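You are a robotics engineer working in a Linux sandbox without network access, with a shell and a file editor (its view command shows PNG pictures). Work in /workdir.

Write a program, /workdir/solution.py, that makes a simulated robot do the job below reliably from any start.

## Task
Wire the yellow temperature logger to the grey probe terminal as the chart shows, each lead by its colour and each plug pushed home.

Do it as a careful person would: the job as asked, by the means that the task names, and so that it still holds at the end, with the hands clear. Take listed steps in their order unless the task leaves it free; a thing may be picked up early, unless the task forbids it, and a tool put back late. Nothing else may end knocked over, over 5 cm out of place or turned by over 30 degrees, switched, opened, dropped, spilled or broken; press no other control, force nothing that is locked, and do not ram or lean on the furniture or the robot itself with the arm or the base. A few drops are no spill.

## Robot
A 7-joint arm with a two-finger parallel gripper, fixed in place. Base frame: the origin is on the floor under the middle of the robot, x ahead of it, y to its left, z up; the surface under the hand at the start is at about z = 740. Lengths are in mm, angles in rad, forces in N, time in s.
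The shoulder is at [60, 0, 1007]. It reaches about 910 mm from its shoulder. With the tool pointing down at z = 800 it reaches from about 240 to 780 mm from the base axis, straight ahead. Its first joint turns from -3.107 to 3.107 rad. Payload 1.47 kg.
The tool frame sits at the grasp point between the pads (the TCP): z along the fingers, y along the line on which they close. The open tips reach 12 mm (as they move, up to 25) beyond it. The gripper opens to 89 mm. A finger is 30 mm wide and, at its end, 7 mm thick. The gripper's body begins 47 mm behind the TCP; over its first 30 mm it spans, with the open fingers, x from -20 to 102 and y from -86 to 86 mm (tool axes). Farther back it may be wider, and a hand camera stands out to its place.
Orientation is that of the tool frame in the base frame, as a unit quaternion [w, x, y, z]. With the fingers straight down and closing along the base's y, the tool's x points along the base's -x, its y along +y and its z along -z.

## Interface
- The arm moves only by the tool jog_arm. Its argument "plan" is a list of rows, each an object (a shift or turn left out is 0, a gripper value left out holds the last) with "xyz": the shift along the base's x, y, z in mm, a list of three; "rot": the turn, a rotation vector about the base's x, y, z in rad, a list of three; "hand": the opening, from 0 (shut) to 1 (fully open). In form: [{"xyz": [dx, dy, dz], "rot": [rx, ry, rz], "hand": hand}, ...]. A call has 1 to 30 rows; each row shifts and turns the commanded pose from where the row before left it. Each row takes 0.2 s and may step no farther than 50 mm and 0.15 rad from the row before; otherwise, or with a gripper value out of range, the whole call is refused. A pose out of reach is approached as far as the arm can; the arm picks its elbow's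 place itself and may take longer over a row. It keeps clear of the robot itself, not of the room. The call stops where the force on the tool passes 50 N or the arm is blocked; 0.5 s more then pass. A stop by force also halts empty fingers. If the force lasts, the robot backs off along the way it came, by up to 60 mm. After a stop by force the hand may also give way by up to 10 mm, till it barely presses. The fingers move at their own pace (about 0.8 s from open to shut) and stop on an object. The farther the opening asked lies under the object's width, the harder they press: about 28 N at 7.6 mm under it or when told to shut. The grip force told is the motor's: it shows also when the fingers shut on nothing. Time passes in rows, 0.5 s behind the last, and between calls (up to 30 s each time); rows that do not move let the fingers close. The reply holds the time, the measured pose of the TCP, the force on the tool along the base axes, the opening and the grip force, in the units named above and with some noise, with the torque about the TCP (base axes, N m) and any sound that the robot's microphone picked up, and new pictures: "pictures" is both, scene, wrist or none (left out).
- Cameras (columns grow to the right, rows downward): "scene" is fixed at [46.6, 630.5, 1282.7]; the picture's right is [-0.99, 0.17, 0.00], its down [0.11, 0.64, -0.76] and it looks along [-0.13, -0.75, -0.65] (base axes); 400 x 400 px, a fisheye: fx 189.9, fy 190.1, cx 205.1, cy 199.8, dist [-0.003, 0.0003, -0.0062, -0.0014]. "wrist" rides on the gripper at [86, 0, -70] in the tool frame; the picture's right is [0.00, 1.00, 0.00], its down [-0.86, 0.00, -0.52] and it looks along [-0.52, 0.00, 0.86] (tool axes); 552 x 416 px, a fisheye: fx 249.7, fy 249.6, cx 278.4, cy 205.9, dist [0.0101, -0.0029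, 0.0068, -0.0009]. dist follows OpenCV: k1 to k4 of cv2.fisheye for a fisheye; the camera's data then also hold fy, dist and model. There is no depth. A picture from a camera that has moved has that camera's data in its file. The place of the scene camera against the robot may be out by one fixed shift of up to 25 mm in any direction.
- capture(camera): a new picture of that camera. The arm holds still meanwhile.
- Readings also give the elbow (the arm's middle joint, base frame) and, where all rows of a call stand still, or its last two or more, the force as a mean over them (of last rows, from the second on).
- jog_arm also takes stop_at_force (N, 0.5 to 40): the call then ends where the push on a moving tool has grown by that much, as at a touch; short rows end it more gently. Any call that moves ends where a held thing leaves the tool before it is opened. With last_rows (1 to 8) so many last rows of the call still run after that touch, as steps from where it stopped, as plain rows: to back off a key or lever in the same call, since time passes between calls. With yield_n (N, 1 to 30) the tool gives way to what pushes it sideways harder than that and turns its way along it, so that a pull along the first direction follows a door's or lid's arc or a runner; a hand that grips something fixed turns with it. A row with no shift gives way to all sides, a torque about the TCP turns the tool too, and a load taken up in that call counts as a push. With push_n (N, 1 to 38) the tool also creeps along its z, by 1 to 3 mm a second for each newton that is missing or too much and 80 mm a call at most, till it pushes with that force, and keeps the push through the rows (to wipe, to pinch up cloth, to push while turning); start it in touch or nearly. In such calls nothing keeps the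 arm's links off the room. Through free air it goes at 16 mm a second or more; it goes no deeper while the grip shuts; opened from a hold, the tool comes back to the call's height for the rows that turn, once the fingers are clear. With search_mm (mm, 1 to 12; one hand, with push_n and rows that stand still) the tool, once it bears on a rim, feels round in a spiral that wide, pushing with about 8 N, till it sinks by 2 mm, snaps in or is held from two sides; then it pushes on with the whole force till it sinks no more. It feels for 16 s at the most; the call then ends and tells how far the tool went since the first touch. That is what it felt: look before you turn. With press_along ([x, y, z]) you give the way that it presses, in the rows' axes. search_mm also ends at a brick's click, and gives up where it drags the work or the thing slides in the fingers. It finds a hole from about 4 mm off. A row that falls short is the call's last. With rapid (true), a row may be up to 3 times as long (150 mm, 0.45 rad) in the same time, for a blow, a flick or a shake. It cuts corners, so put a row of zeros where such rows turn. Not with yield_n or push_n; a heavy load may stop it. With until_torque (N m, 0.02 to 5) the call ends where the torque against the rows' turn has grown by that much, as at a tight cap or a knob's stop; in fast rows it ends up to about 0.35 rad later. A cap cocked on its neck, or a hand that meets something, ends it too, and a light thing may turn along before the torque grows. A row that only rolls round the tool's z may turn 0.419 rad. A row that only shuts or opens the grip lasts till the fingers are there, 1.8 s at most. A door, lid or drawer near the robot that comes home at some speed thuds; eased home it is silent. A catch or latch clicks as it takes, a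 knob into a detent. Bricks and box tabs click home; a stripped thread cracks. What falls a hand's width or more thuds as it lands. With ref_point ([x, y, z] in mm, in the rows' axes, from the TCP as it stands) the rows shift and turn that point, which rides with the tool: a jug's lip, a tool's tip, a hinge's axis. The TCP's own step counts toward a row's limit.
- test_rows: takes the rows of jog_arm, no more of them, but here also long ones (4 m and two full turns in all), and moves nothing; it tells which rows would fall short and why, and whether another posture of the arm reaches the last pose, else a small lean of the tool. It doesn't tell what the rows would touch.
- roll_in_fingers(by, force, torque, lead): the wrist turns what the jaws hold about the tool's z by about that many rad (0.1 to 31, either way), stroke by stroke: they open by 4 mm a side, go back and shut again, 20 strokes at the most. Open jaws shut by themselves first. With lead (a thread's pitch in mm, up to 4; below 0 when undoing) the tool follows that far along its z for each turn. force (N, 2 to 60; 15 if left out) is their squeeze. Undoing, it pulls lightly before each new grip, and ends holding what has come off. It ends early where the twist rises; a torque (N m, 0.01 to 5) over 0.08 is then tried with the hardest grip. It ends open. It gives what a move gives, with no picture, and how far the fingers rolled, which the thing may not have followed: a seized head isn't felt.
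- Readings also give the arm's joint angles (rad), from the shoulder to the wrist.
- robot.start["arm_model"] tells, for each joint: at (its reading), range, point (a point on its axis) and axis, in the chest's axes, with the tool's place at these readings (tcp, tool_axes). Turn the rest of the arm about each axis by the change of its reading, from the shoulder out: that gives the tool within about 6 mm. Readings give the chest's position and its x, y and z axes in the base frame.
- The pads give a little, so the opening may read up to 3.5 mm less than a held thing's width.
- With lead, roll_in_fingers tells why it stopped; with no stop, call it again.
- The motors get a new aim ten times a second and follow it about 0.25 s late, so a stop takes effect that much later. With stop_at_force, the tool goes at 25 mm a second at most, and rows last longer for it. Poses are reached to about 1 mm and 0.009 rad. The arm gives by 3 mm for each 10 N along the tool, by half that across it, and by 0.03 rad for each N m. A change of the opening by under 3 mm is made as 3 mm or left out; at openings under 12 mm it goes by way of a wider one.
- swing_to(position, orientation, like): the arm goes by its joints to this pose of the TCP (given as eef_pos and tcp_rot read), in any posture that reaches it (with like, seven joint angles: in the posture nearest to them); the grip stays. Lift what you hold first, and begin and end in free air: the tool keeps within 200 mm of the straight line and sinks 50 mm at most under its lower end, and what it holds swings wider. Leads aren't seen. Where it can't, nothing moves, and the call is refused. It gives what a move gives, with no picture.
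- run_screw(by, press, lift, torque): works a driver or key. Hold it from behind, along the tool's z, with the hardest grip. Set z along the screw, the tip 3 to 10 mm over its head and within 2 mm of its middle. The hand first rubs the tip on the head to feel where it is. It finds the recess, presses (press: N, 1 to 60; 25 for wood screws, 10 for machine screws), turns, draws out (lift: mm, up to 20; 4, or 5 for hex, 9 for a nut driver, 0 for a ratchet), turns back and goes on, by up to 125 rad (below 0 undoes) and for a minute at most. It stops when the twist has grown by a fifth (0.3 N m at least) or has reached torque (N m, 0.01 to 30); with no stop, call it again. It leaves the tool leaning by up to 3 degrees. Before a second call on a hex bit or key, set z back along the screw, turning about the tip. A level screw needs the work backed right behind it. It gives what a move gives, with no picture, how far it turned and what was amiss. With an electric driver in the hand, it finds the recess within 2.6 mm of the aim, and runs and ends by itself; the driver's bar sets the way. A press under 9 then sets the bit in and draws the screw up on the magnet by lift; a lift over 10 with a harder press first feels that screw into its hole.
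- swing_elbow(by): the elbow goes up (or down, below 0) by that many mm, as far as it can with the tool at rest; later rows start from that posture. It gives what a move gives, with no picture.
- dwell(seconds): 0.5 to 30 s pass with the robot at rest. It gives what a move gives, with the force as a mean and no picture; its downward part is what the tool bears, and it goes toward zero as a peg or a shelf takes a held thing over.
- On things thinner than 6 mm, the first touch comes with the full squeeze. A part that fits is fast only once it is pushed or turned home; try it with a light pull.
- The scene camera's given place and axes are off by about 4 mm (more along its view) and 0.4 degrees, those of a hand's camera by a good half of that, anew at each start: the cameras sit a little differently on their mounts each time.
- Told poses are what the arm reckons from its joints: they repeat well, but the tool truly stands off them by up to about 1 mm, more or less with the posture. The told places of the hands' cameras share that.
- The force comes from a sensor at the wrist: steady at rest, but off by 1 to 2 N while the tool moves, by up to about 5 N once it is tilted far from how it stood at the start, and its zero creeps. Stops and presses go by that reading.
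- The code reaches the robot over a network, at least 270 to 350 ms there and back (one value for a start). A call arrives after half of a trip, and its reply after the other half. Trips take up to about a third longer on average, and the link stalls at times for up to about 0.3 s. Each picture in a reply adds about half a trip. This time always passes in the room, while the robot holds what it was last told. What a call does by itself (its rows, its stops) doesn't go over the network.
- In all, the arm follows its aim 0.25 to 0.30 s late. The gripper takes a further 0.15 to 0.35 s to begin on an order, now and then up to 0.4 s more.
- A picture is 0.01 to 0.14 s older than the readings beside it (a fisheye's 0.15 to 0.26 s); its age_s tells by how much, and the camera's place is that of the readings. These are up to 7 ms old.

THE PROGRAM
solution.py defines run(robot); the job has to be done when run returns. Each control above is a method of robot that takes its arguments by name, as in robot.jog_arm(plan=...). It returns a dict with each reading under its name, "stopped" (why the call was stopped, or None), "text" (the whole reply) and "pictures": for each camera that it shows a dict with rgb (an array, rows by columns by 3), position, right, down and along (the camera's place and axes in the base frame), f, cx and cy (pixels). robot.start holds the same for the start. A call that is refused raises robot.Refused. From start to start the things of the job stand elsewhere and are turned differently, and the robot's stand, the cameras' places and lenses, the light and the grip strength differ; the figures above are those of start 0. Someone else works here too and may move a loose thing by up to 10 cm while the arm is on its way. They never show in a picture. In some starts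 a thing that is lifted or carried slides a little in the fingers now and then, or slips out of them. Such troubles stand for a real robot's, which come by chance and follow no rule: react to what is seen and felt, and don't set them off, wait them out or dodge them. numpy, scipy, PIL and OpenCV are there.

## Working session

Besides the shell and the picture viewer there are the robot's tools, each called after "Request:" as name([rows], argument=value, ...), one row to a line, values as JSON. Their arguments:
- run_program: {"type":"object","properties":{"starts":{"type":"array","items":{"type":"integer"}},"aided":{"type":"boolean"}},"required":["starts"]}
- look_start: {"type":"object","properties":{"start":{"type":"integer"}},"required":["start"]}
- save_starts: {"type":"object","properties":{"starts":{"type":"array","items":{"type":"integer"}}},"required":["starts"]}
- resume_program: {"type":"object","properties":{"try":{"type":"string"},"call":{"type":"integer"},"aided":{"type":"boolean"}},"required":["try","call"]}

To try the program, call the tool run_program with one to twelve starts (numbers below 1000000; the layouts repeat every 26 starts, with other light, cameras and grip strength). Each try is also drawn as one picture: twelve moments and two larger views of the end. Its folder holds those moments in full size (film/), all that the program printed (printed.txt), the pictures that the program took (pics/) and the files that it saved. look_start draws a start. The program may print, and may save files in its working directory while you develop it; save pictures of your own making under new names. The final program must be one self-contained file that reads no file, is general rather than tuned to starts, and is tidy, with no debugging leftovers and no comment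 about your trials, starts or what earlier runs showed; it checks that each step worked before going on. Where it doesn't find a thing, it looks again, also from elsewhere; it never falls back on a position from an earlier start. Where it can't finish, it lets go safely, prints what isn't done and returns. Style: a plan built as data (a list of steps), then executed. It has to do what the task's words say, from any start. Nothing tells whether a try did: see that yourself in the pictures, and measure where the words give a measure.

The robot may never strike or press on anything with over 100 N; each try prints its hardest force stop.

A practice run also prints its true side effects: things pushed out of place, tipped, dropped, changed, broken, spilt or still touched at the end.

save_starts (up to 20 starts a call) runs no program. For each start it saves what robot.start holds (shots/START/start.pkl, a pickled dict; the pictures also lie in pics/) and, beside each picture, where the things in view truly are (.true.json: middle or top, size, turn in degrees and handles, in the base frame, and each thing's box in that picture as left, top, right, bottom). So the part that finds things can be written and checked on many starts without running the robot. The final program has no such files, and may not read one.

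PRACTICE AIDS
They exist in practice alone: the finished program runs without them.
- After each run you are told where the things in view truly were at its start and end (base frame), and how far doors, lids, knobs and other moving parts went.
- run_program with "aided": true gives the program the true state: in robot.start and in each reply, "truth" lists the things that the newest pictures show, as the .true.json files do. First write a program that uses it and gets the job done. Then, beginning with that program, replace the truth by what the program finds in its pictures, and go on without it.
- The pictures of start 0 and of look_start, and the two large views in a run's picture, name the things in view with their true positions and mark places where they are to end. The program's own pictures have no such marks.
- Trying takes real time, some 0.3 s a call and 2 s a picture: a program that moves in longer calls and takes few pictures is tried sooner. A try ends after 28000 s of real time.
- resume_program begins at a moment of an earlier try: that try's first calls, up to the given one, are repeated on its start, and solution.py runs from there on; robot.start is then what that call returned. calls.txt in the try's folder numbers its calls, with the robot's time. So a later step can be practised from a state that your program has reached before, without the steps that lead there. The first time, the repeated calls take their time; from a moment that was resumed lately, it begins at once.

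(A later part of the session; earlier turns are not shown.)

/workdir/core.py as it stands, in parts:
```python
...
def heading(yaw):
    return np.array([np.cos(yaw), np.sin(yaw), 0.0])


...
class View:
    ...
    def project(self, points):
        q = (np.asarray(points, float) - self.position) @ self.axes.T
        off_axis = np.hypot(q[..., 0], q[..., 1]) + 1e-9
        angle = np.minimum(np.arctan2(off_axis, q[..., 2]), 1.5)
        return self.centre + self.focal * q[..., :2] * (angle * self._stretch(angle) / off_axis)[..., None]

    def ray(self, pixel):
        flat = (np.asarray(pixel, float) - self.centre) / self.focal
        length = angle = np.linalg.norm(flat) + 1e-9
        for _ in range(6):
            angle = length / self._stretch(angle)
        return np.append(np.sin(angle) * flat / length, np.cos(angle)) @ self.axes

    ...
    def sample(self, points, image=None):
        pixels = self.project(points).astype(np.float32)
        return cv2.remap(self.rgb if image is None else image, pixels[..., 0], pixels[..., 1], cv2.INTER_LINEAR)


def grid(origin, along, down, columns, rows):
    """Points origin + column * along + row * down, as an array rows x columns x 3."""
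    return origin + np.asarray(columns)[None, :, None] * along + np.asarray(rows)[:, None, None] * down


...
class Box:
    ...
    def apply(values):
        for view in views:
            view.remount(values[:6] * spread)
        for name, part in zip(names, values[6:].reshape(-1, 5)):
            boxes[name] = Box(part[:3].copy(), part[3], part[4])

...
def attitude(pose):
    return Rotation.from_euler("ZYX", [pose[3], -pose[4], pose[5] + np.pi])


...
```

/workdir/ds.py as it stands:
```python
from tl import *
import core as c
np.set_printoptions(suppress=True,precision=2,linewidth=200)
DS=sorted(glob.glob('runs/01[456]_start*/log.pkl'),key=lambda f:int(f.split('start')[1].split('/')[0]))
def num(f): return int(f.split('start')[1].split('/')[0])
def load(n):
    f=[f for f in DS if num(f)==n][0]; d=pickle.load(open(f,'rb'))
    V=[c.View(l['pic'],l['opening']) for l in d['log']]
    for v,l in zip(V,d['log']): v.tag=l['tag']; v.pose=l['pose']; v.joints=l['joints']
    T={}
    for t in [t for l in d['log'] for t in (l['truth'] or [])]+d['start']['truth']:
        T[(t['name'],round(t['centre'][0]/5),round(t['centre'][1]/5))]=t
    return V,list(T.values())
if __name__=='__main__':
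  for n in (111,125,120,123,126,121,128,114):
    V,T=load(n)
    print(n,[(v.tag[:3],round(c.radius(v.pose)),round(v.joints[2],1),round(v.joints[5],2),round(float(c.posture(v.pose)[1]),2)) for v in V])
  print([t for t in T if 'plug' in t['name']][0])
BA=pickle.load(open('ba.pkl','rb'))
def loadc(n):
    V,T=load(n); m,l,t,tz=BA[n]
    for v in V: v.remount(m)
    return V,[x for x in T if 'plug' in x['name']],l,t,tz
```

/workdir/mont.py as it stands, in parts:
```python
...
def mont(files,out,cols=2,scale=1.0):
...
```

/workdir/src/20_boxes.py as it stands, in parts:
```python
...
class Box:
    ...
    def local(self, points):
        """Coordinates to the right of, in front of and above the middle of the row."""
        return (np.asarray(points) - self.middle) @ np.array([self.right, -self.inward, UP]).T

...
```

View /workdir/v/a.png

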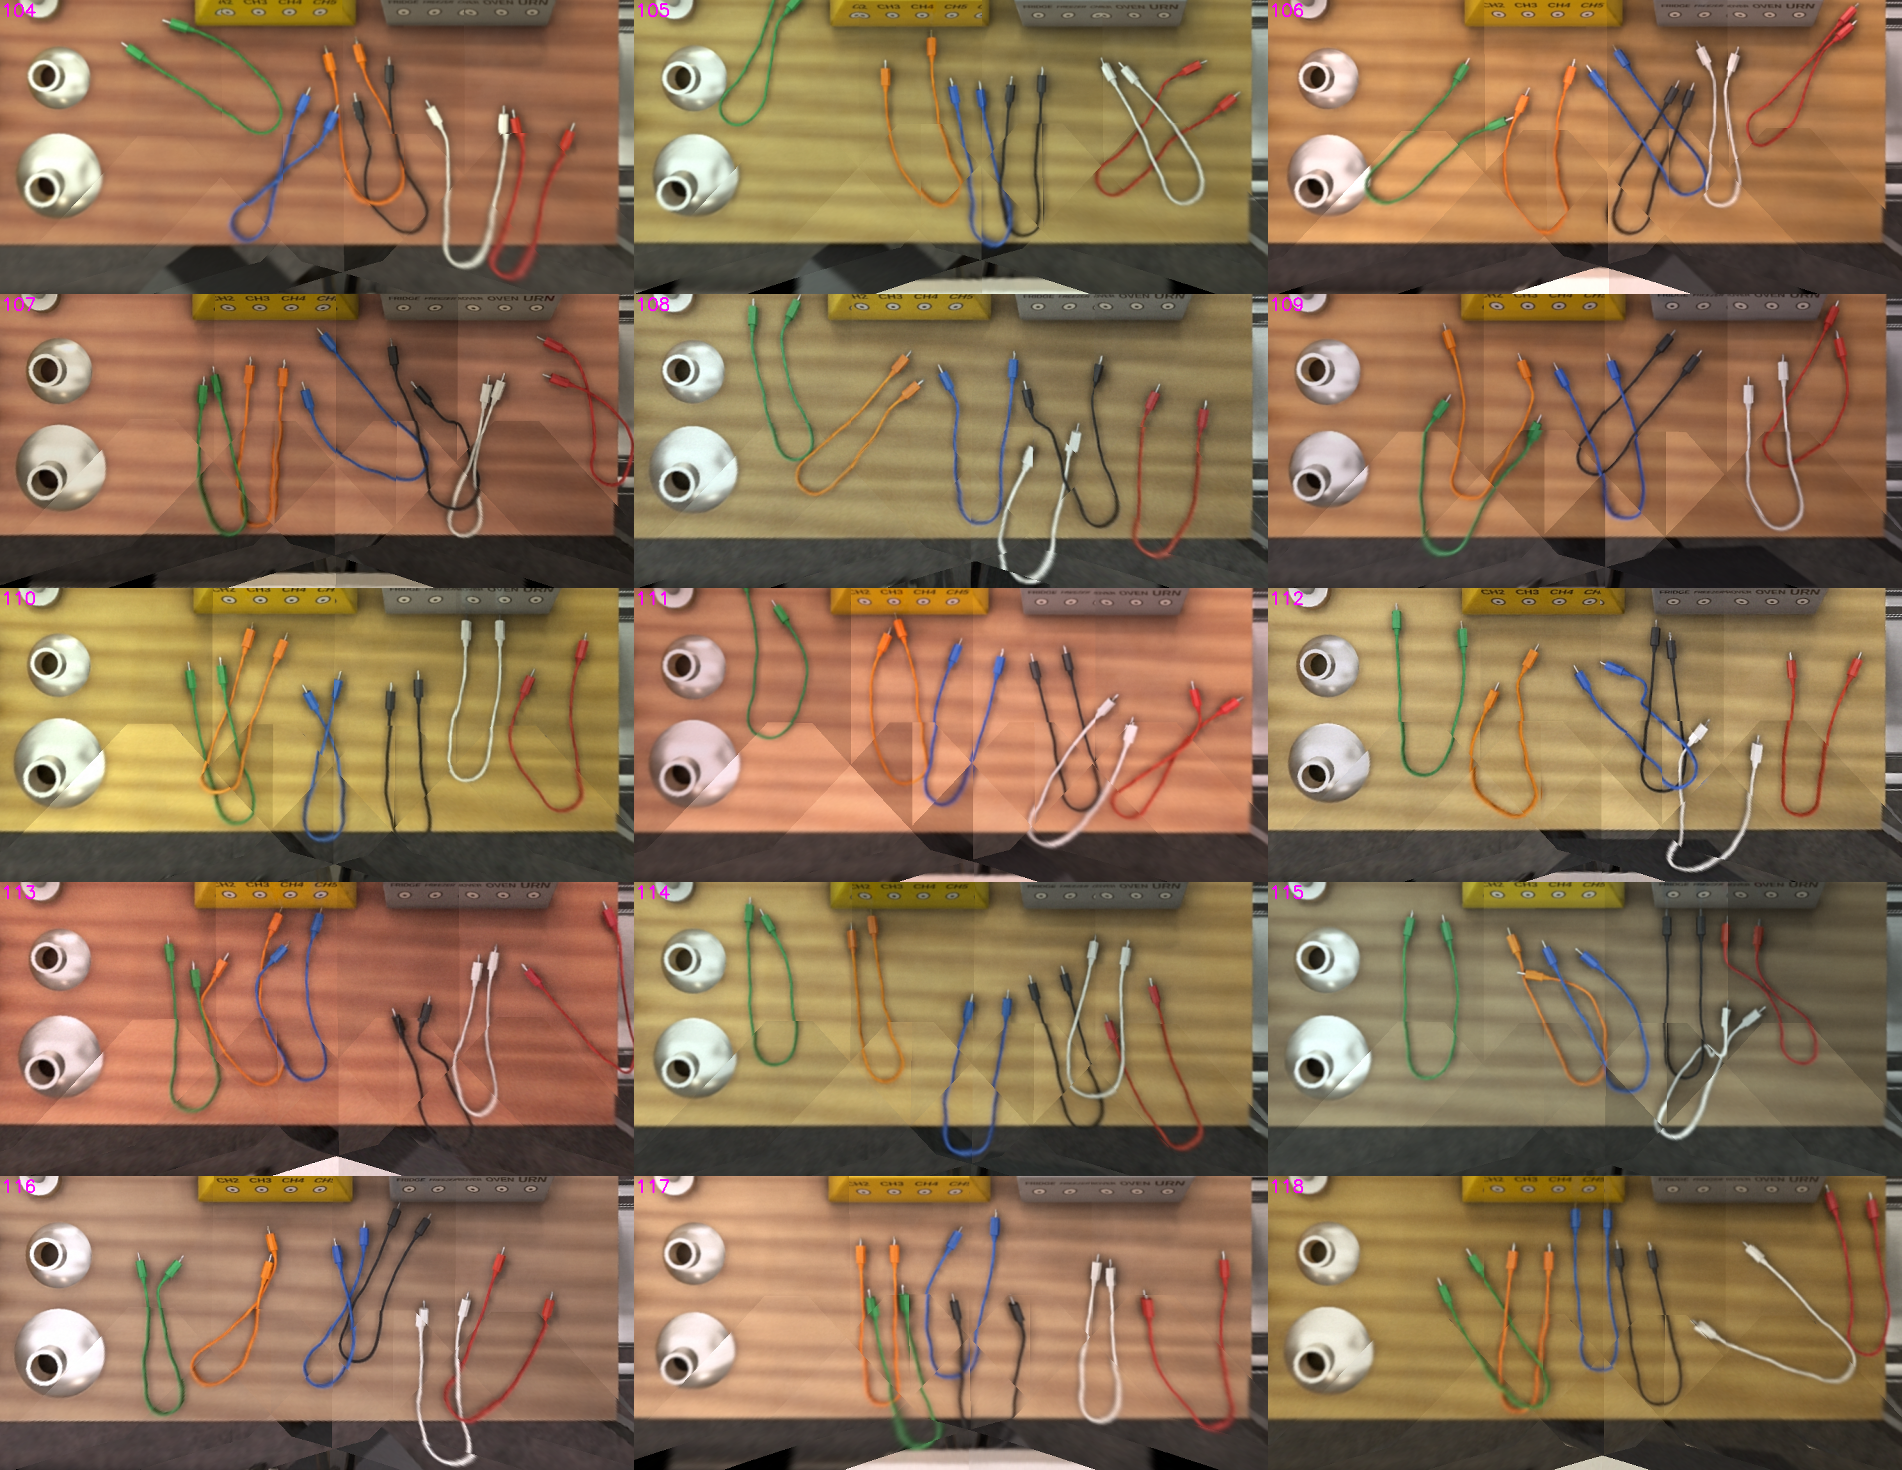

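View /workdir/v/b.png

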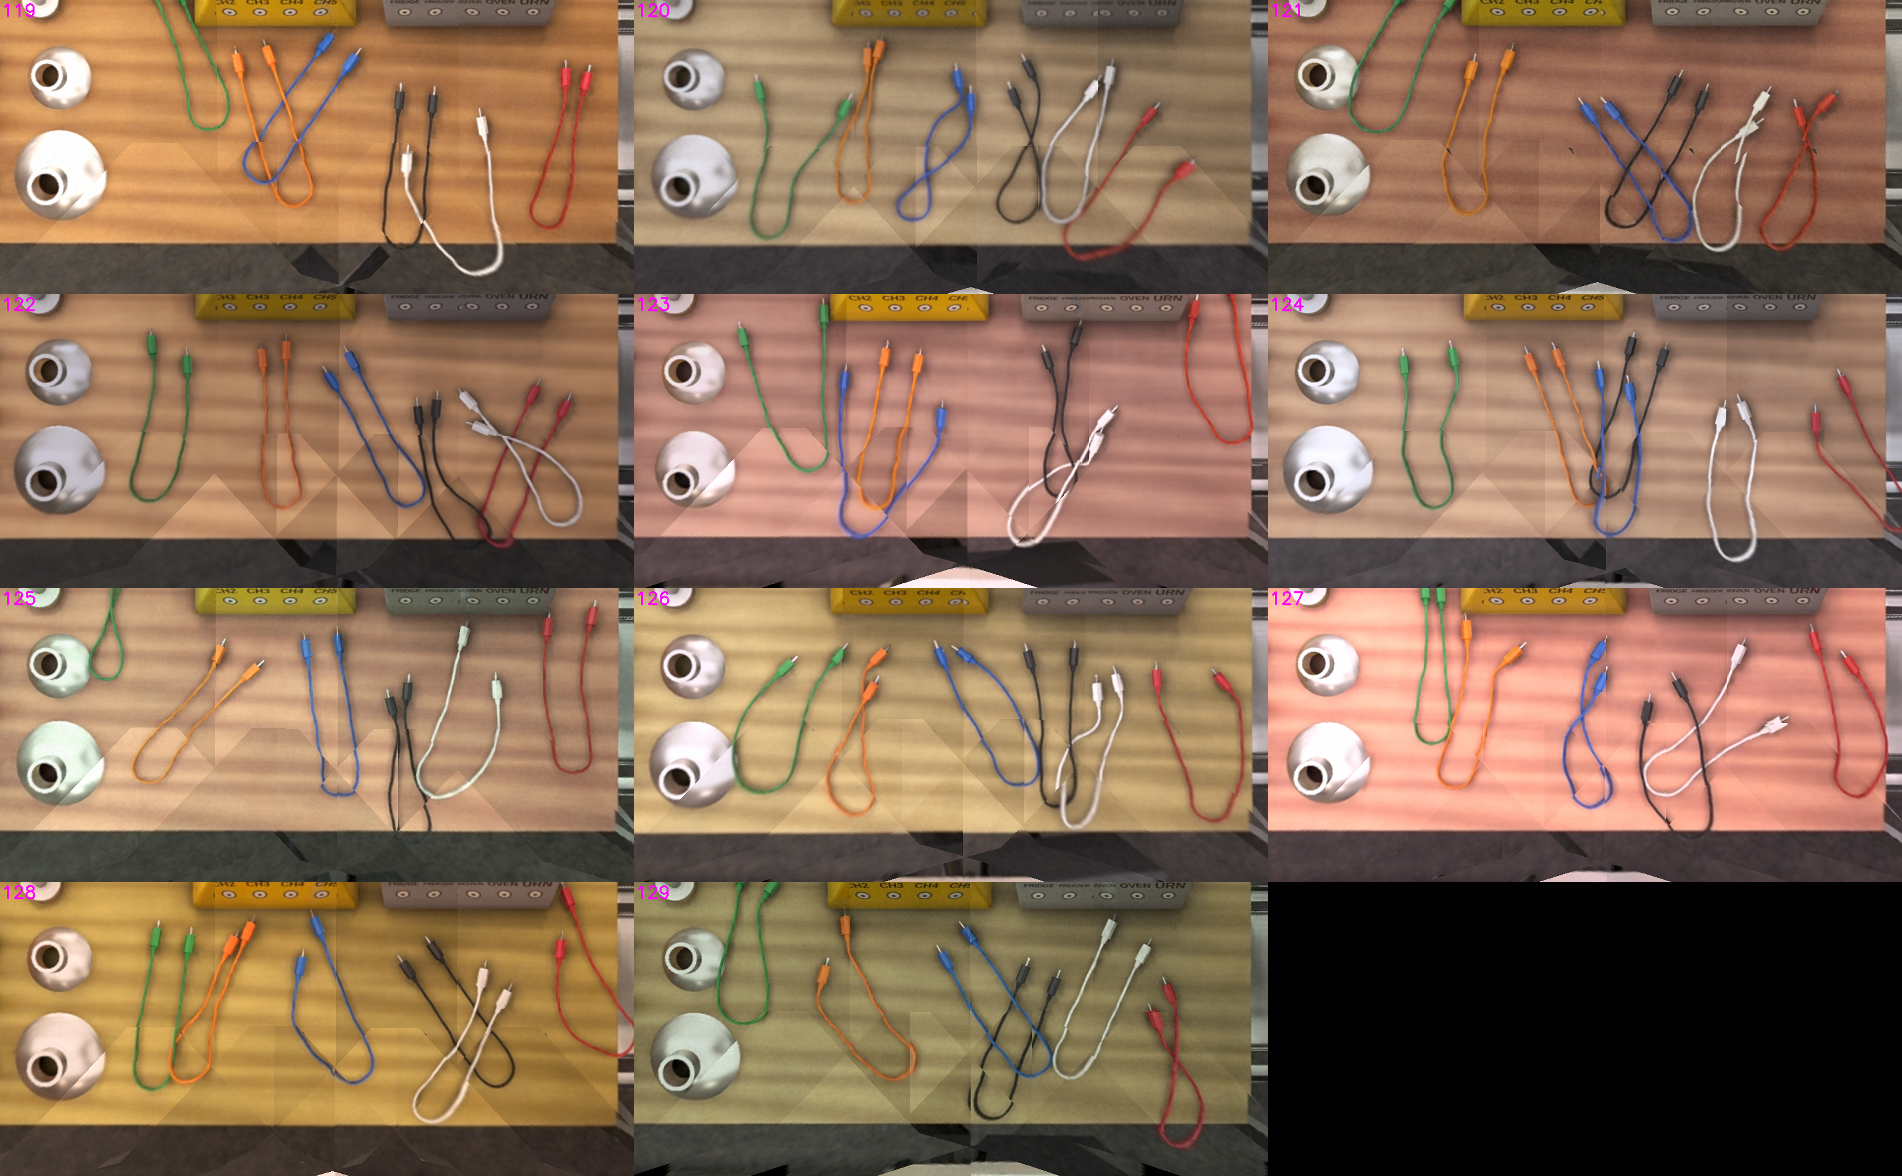

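```bash
cd /workdir; cat > t6.py <<'EOF'
from ds import *
ims=[]
V,T,l,t,tz=loadc(113)
for k in (3,4,8,9):
    v=V[k]; ims.append(v.rgb.astype(np.uint8)[...,::-1].copy()); print(v.tag,l.local(v.position))
mont(ims,'v/a.png',2,1.5)
EOF
python3 t6.py; python3 -c "
import cv2; im=cv2.imread('runs/014_start113/film.png'); print(im.shape)"; ls runs/014_start113 runs/014_start113/film
```

```text
terminal [234.47 165.58 150.62]
chart [171.65 114.98 299.2 ]
leads [381.79 101.58 199.71]
top [300.44  -3.07 193.81]
(1000, 1280, 3)
runs/014_start113:
calls.txt
film
film.png
log.pkl
pics
printed.txt
solution.py

runs/014_start113/film:
00_0s.png
01_6s.png
02_6s.png
03_11s.png
04_19s.png
05_19s.png
06_25s.png
07_25s.png
08_30s.png
09_35s.png
10_35s.png
11_36s.png
```

View /workdir/v/a.png

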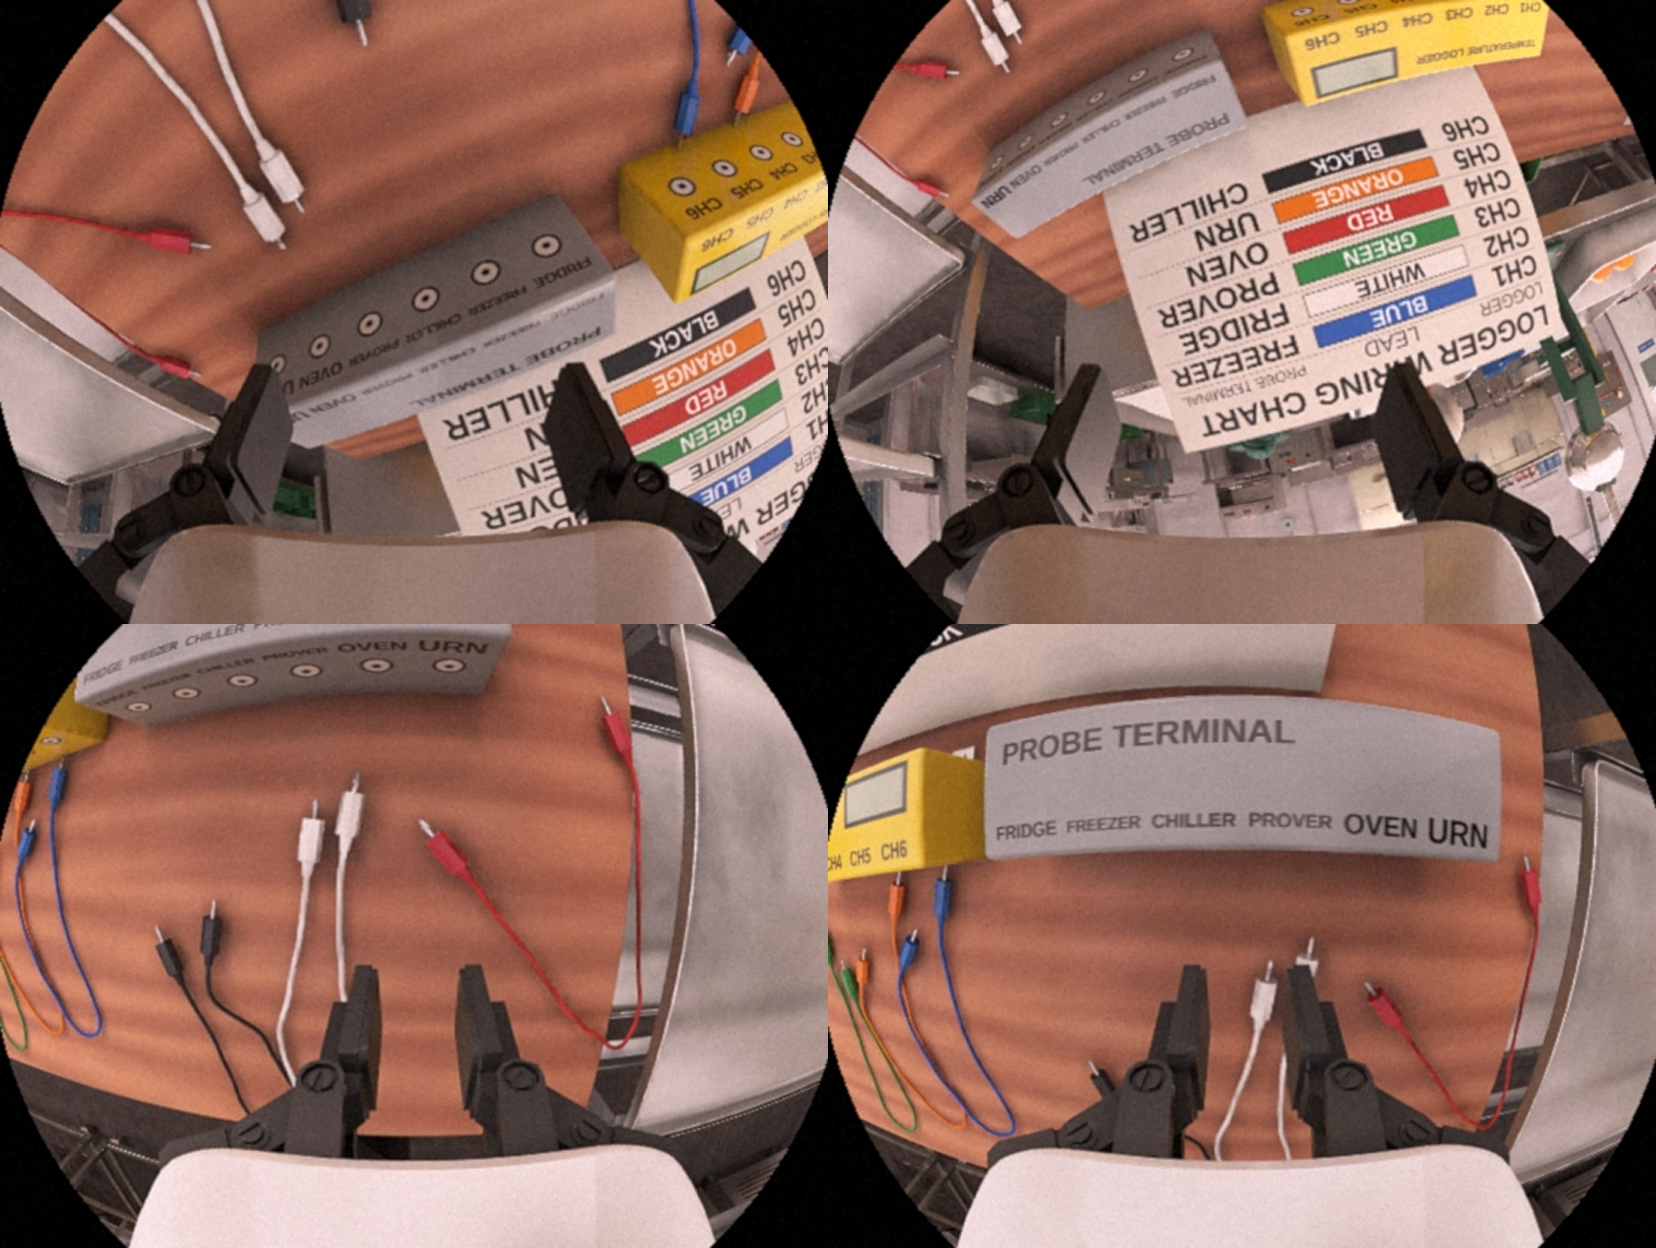

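View /workdir/runs/014_start113/film.png

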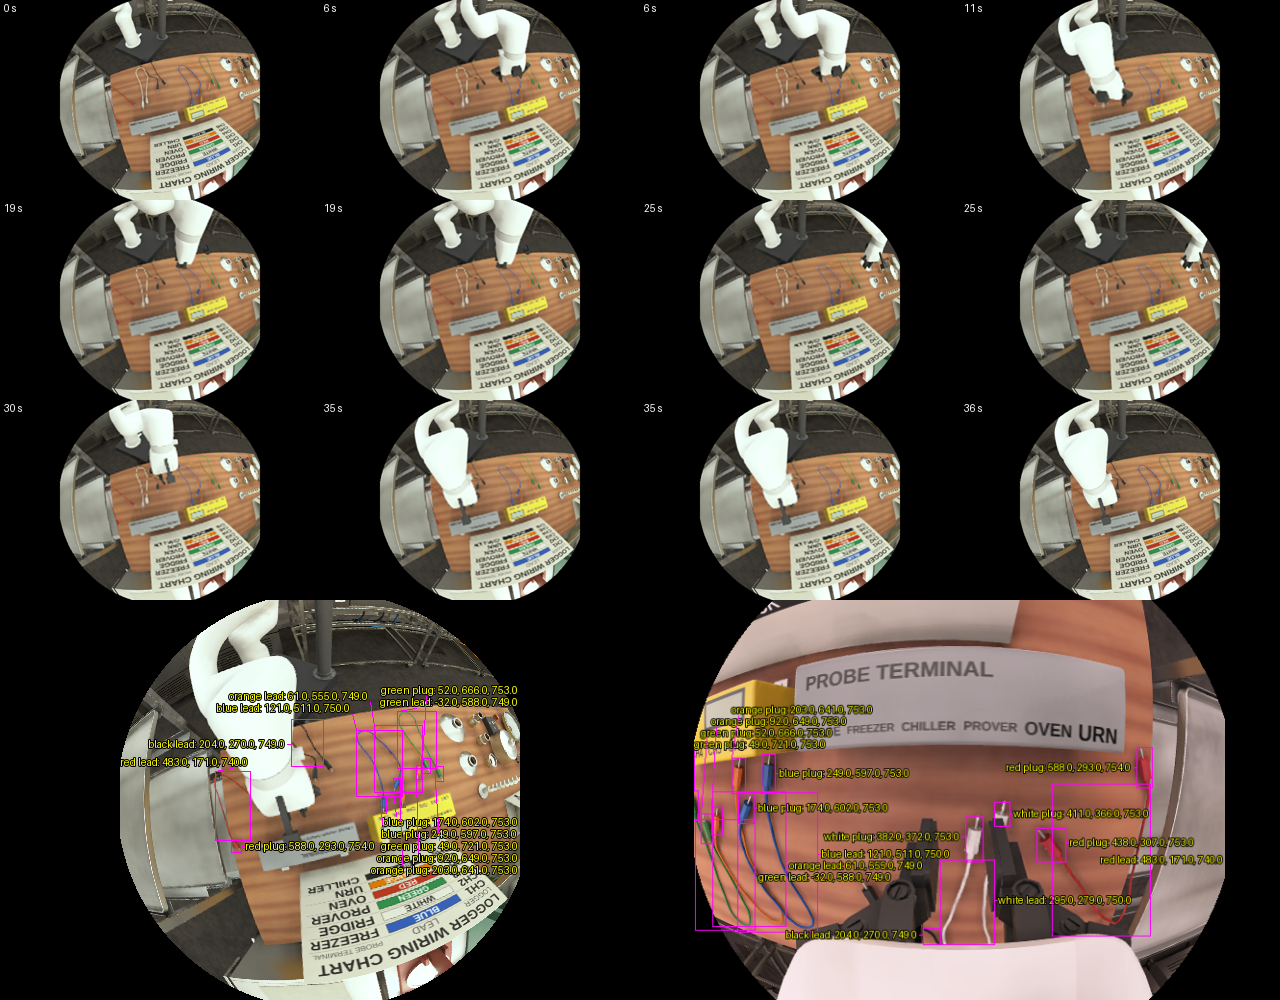

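```bash
cd /workdir; cat > t6.py <<'EOF'
from ds import *
V,T,l,t,tz=loadc(113)
def line(v,px):
    o=l.local(v.position); d=l.local(v.position+v.ray(px))-o
    o[2]+=l.middle[2]-tz
    return o,d
def cross(a,b,ax):
    (o,d),(p,e)=a,b
    s=np.linalg.solve(np.array([d[ax],-e[ax]]).T,(p-o)[ax]); return o+s[0]*d,p+s[1]*e
A=line(V[8],(688/1.5,(850-624)/1.5)); B=line(V[3],(100/1.5,343/1.5)); C=line(V[9],((1592-828)/1.5,(900-624)/1.5))
print('tray edge',cross(A,B,[0,2]),cross(C,B,[0,2]))
D=line(V[4],((960-828)/1.5,380/1.5)); E=line(V[3],(228/1.5,440/1.5)); F=line(V[4],((965-828)/1.5,600/1.5))
print('far post',D,E,F)
print('tray far corner',cross(line(V[9],((1592-828)/1.5,(765-624)/1.5)),B,[0,2]))
print('tray near corner',cross(line(V[8],(640/1.5,(1130-624)/1.5)),B,[0,2]))
# box height: top front edge of terminal, seen in the terminal view
for v,px in((V[3],(470/1.5,350/1.5)),):
    o,d=line(v,px); print('box top',o-d*o[1]/d[1])
EOF
python3 t6.py
```

```text
tray edge (array([618.9 ,  93.58, -25.96]), array([618.9 ,  68.48, -25.96])) (array([ 765.89,   36.52, -110.71]), array([ 765.89,   31.36, -110.71]))
far post (array([171.65, 114.98, 344.26]), array([ 0.82, -0.47, -0.32])) (array([234.47, 165.58, 195.68]), array([ 0.74, -0.57, -0.36])) (array([171.65, 114.98, 344.26]), array([ 0.85, -0.49,  0.19]))
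tray far corner (array([ 708.45, -129.09,  -77.59]), array([708.45,  45.87, -77.59]))
tray near corner (array([665.95, 429.41, -53.09]), array([665.95,  56.6 , -53.09]))
box top [262.87  -0.    91.62]
```

```bash
cd /workdir; cat > t6.py <<'EOF'
from ds import *
import matplotlib
EOF
python3 t6.py 2>&1 | tail -1
cat > t6.py <<'EOF'
from ds import *
rows={}
def feat(rgb):
    l=np.log(rgb+8); return np.stack([l.mean(-1),l[...,0]-l[...,1],l[...,1]-l[...,2]],-1)
for n in range(104,130):
    V,T,l,t,tz=loadc(n); s=f'{n} '
    got={}
    for x in T:
        p=np.array(x['centre']); d=c.heading(np.radians(x['yaw']+90))
        v=min([v for v in V if v.tag=='leads'],key=lambda v:np.linalg.norm(v.position-p))
        px=v.project(p)
        if px[1]>215 or px[1]<10: continue
        P=c.grid(p+[0,0,4],d,np.cross(c.UP,d),np.arange(-12,8),np.arange(-3,4))
        col=np.median(v.sample(P).reshape(-1,3),0)
        P=c.grid(p,d,np.cross(c.UP,d),np.arange(-30,30),np.arange(-30,30))
        bg=np.median(v.sample(P).reshape(-1,3),0)
        got[x['name'].split()[0]]=(col,bg); rows.setdefault(x['name'],[]).append((col,bg))
    print(n,' '.join(f"{k[:3]} {got[k][0].astype(int)}" for k in sorted(got)),'bg',got['orange'][1].astype(int))
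for k,r in rows.items():
    r=np.array(r); f=feat(r[:,0]); d=f-feat(r[:,1])
    print(k,len(r),'abs',f.min(0),f.max(0),'rel',d.min(0),d.max(0))
r=np.concatenate([np.array(r)[:,1] for r in rows.values()]); print('bg',feat(r).min(0),feat(r).max(0))
EOF
python3 t6.py
```

```text
ModuleNotFoundError: No module named 'matplotlib'
104 bla [69 69 63] blu [ 81 124 204] gre [ 85 174  98] ora [231 127  45] red [203  68  50] whi [248 248 220] bg [137  92  66]
105 bla [65 70 68] blu [ 63 105 180] gre [ 78 170  98] ora [208 123  40] red [187  78  65] whi [205 218 202] bg [118 101  57]
106 bla [67 60 60] blu [ 84 109 175] gre [ 96 172 103] ora [255 137  67] red [211  67  65] whi [247 223 216] bg [181 124  77]
107 bla [47 45 42] blu [ 63  90 137] gre [ 60 120  62] ora [204 105  36] red [156  50  46] whi [190 180 161] bg [149  98  75]
108 blu [ 69 110 175] gre [ 85 160 100] ora [211 142  80] red [160  71  70] bg [143 123  85]
109 bla [60 56 60] blu [ 62  89 166] gre [ 61 129  79] ora [205 108  40] red [175  63  58] whi [206 193 197] bg [153 101  68]
110 bla [68 70 65] blu [ 78 122 184] gre [ 89 170  99] ora [235 138  56] red [178  75  66] whi [174 180 161] bg [158 128  66]
111 bla [94 81 82] blu [ 83 116 203] gre [ 76 139  79] ora [249 116  46] red [235  78  77] whi [243 215 218] bg [151  93  59]
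112 bla [71 69 69] blu [ 85 115 193] gre [ 85 158 104] ora [222 133  52] red [204  84  74] bg [158 128  83]
113 blu [ 62  88 144] gre [ 82 140  81] ora [228 110  56] red [187  64  71] whi [228 204 204] bg [136  79  57]
114 bla [51 55 55] blu [ 57  94 148] gre [ 74 144  87] ora [162 100  50] red [152  58  57] whi [180 190 181] bg [107  87  52]
115 bla [53 57 57] blu [ 84 120 191] gre [ 82 153 104] ora [211 147  66] red [107  48  39] whi [176 190 186] bg [130 112  82]
116 bla [55 52 54] blu [ 80 107 185] gre [ 86 176 108] ora [249 140  49] red [181  64  54] whi [235 226 226] bg [166 123  98]
117 blu [ 74 104 172] ora [246 136  55] red [191  73  67] whi [233 217 209] bg [187 135 103]
118 bla [64 62 58] blu [ 63  94 145] gre [ 80 154  85] ora [217 123  56] red [171  70  68] whi [218 213 197] bg [137 106  58]
119 bla [85 80 78] blu [ 87 131 210] ora [254 149  66] red [238  82  86] whi [254 243 234] bg [168 108  63]
120 bla [71 69 72] blu [ 75 107 177] gre [ 83 154 100] ora [203 118  58] red [163  59  58] whi [201 196 200] bg [119  96  68]
121 bla [77 74 72] blu [ 77 103 163] gre [ 72 139  79] ora [220 132  53] red [183  65  48] whi [224 219 208] bg [139  91  68]
122 bla [55 52 55] blu [ 62  87 143] gre [ 68 124  76] ora [167  88  50] red [144  56  64] whi [186 180 185] bg [119  84  61]
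123 bla [66 58 59] blu [ 91 119 201] gre [ 86 140  89] ora [254 145  62] red [194  64  57] whi [254 243 250] bg [167 115 101]
124 bla [70 68 73] blu [ 75 112 189] gre [ 91 165 107] ora [218 130  81] red [177  71  81] whi [212 209 217] bg [145 110  91]
125 bla [79 85 80] blu [ 71 112 164] ora [253 171  85] red [191  90  89] whi [218 235 215] bg [201 156 120]
126 bla [82 76 78] blu [ 80 115 192] gre [ 96 173 103] ora [247 130  71] red [205  69  76] whi [252 242 247] bg [161 130  89]
127 blu [ 79 119 211] gre [103 183 114] ora [254 159  77] red [222  78  82] whi [253 231 237] bg [230 144 124]
128 bla [66 57 52] blu [ 80 110 164] gre [ 86 162  78] ora [254 122  47] red [189  56  57] whi [243 213 193] bg [147 107  50]
129 bla [60 63 59] blu [ 68 104 153] gre [ 72 142  79] ora [186 108  55] red [145  52  52] whi [186 194 177] bg [106  89  54]
blue plug 52 abs [ 4.52 -0.47 -0.59] [ 5.03 -0.24 -0.34] rel [-0.23 -0.79 -0.93] [ 0.25 -0.4  -0.46]
white plug 42 abs [ 5.19 -0.07 -0.04] [5.55 0.13 0.11] rel [ 0.43 -0.4  -0.5 ] [ 0.87 -0.12 -0.1 ]
green plug 42 abs [ 4.44 -0.73  0.36] [ 4.93 -0.45  0.68] rel [-0.28 -1.05 -0.14] [ 0.19 -0.42  0.28]
red plug 46 abs [ 4.22  0.6  -0.14] [4.85 1.12 0.27] rel [-0.28  0.37 -0.63] [0.28 0.81 0.07]
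orange plug 52 abs [4.6  0.34 0.43] [5.1  0.73 1.02] rel [-0.11 -0.02  0.06] [0.26 0.4  0.74]
black plug 42 abs [ 3.94 -0.07 -0.06] [4.54 0.16 0.08] rel [-0.6  -0.35 -0.5 ] [-0.09 -0.1  -0.09]
bg [ 4.24 -0.18 -0.05] [5.13 0.54 0.7 ]
```

```bash
cd /workdir; cat > t6.py <<'EOF'
from ds import *
from core import *
def blocks(opening):
    h=opening/2; tip=25-13*max(0,(opening-30)/59)**2
    B=[((-15,h,tip-16),(15,h+8,tip)),((-15,h,tip-45),(15,h+15,tip-15)),((-15,h,tip-62),(15,h+28,tip-42)),((-15,h,tip-85),(15,h*.8+48,tip-62))]
    B+= [((a[0],-b[1],a[2]),(b[0],-a[1],b[2])) for a,b in B]
    B+=[((-20,-45,-70),(36,45,-47))]
    return B
ims=[]
for n,k in((113,4),(113,8),(118,1),(118,6),(128,1),(128,6)):
    V,T,l,t,tz=loadc(n); v=V[k]; im=v.rgb.astype(np.uint8)[...,::-1].copy(); im=cv2.convertScaleAbs(im,alpha=1.6)
    for a,b in blocks(v.opening):
        P=np.array(list(itertools.product(*np.linspace(a,b,4).T)))
        px=v.project(v.pose[:3]+attitude(v.pose).apply(P))
        cv2.polylines(im,[cv2.convexHull(px.round().astype(np.int32))],True,(255,0,255),1)
    ims.append(im[200:])
mont(ims,'v/a.png',2,1.6)
EOF
python3 t6.py
```

```text
(no output)
```

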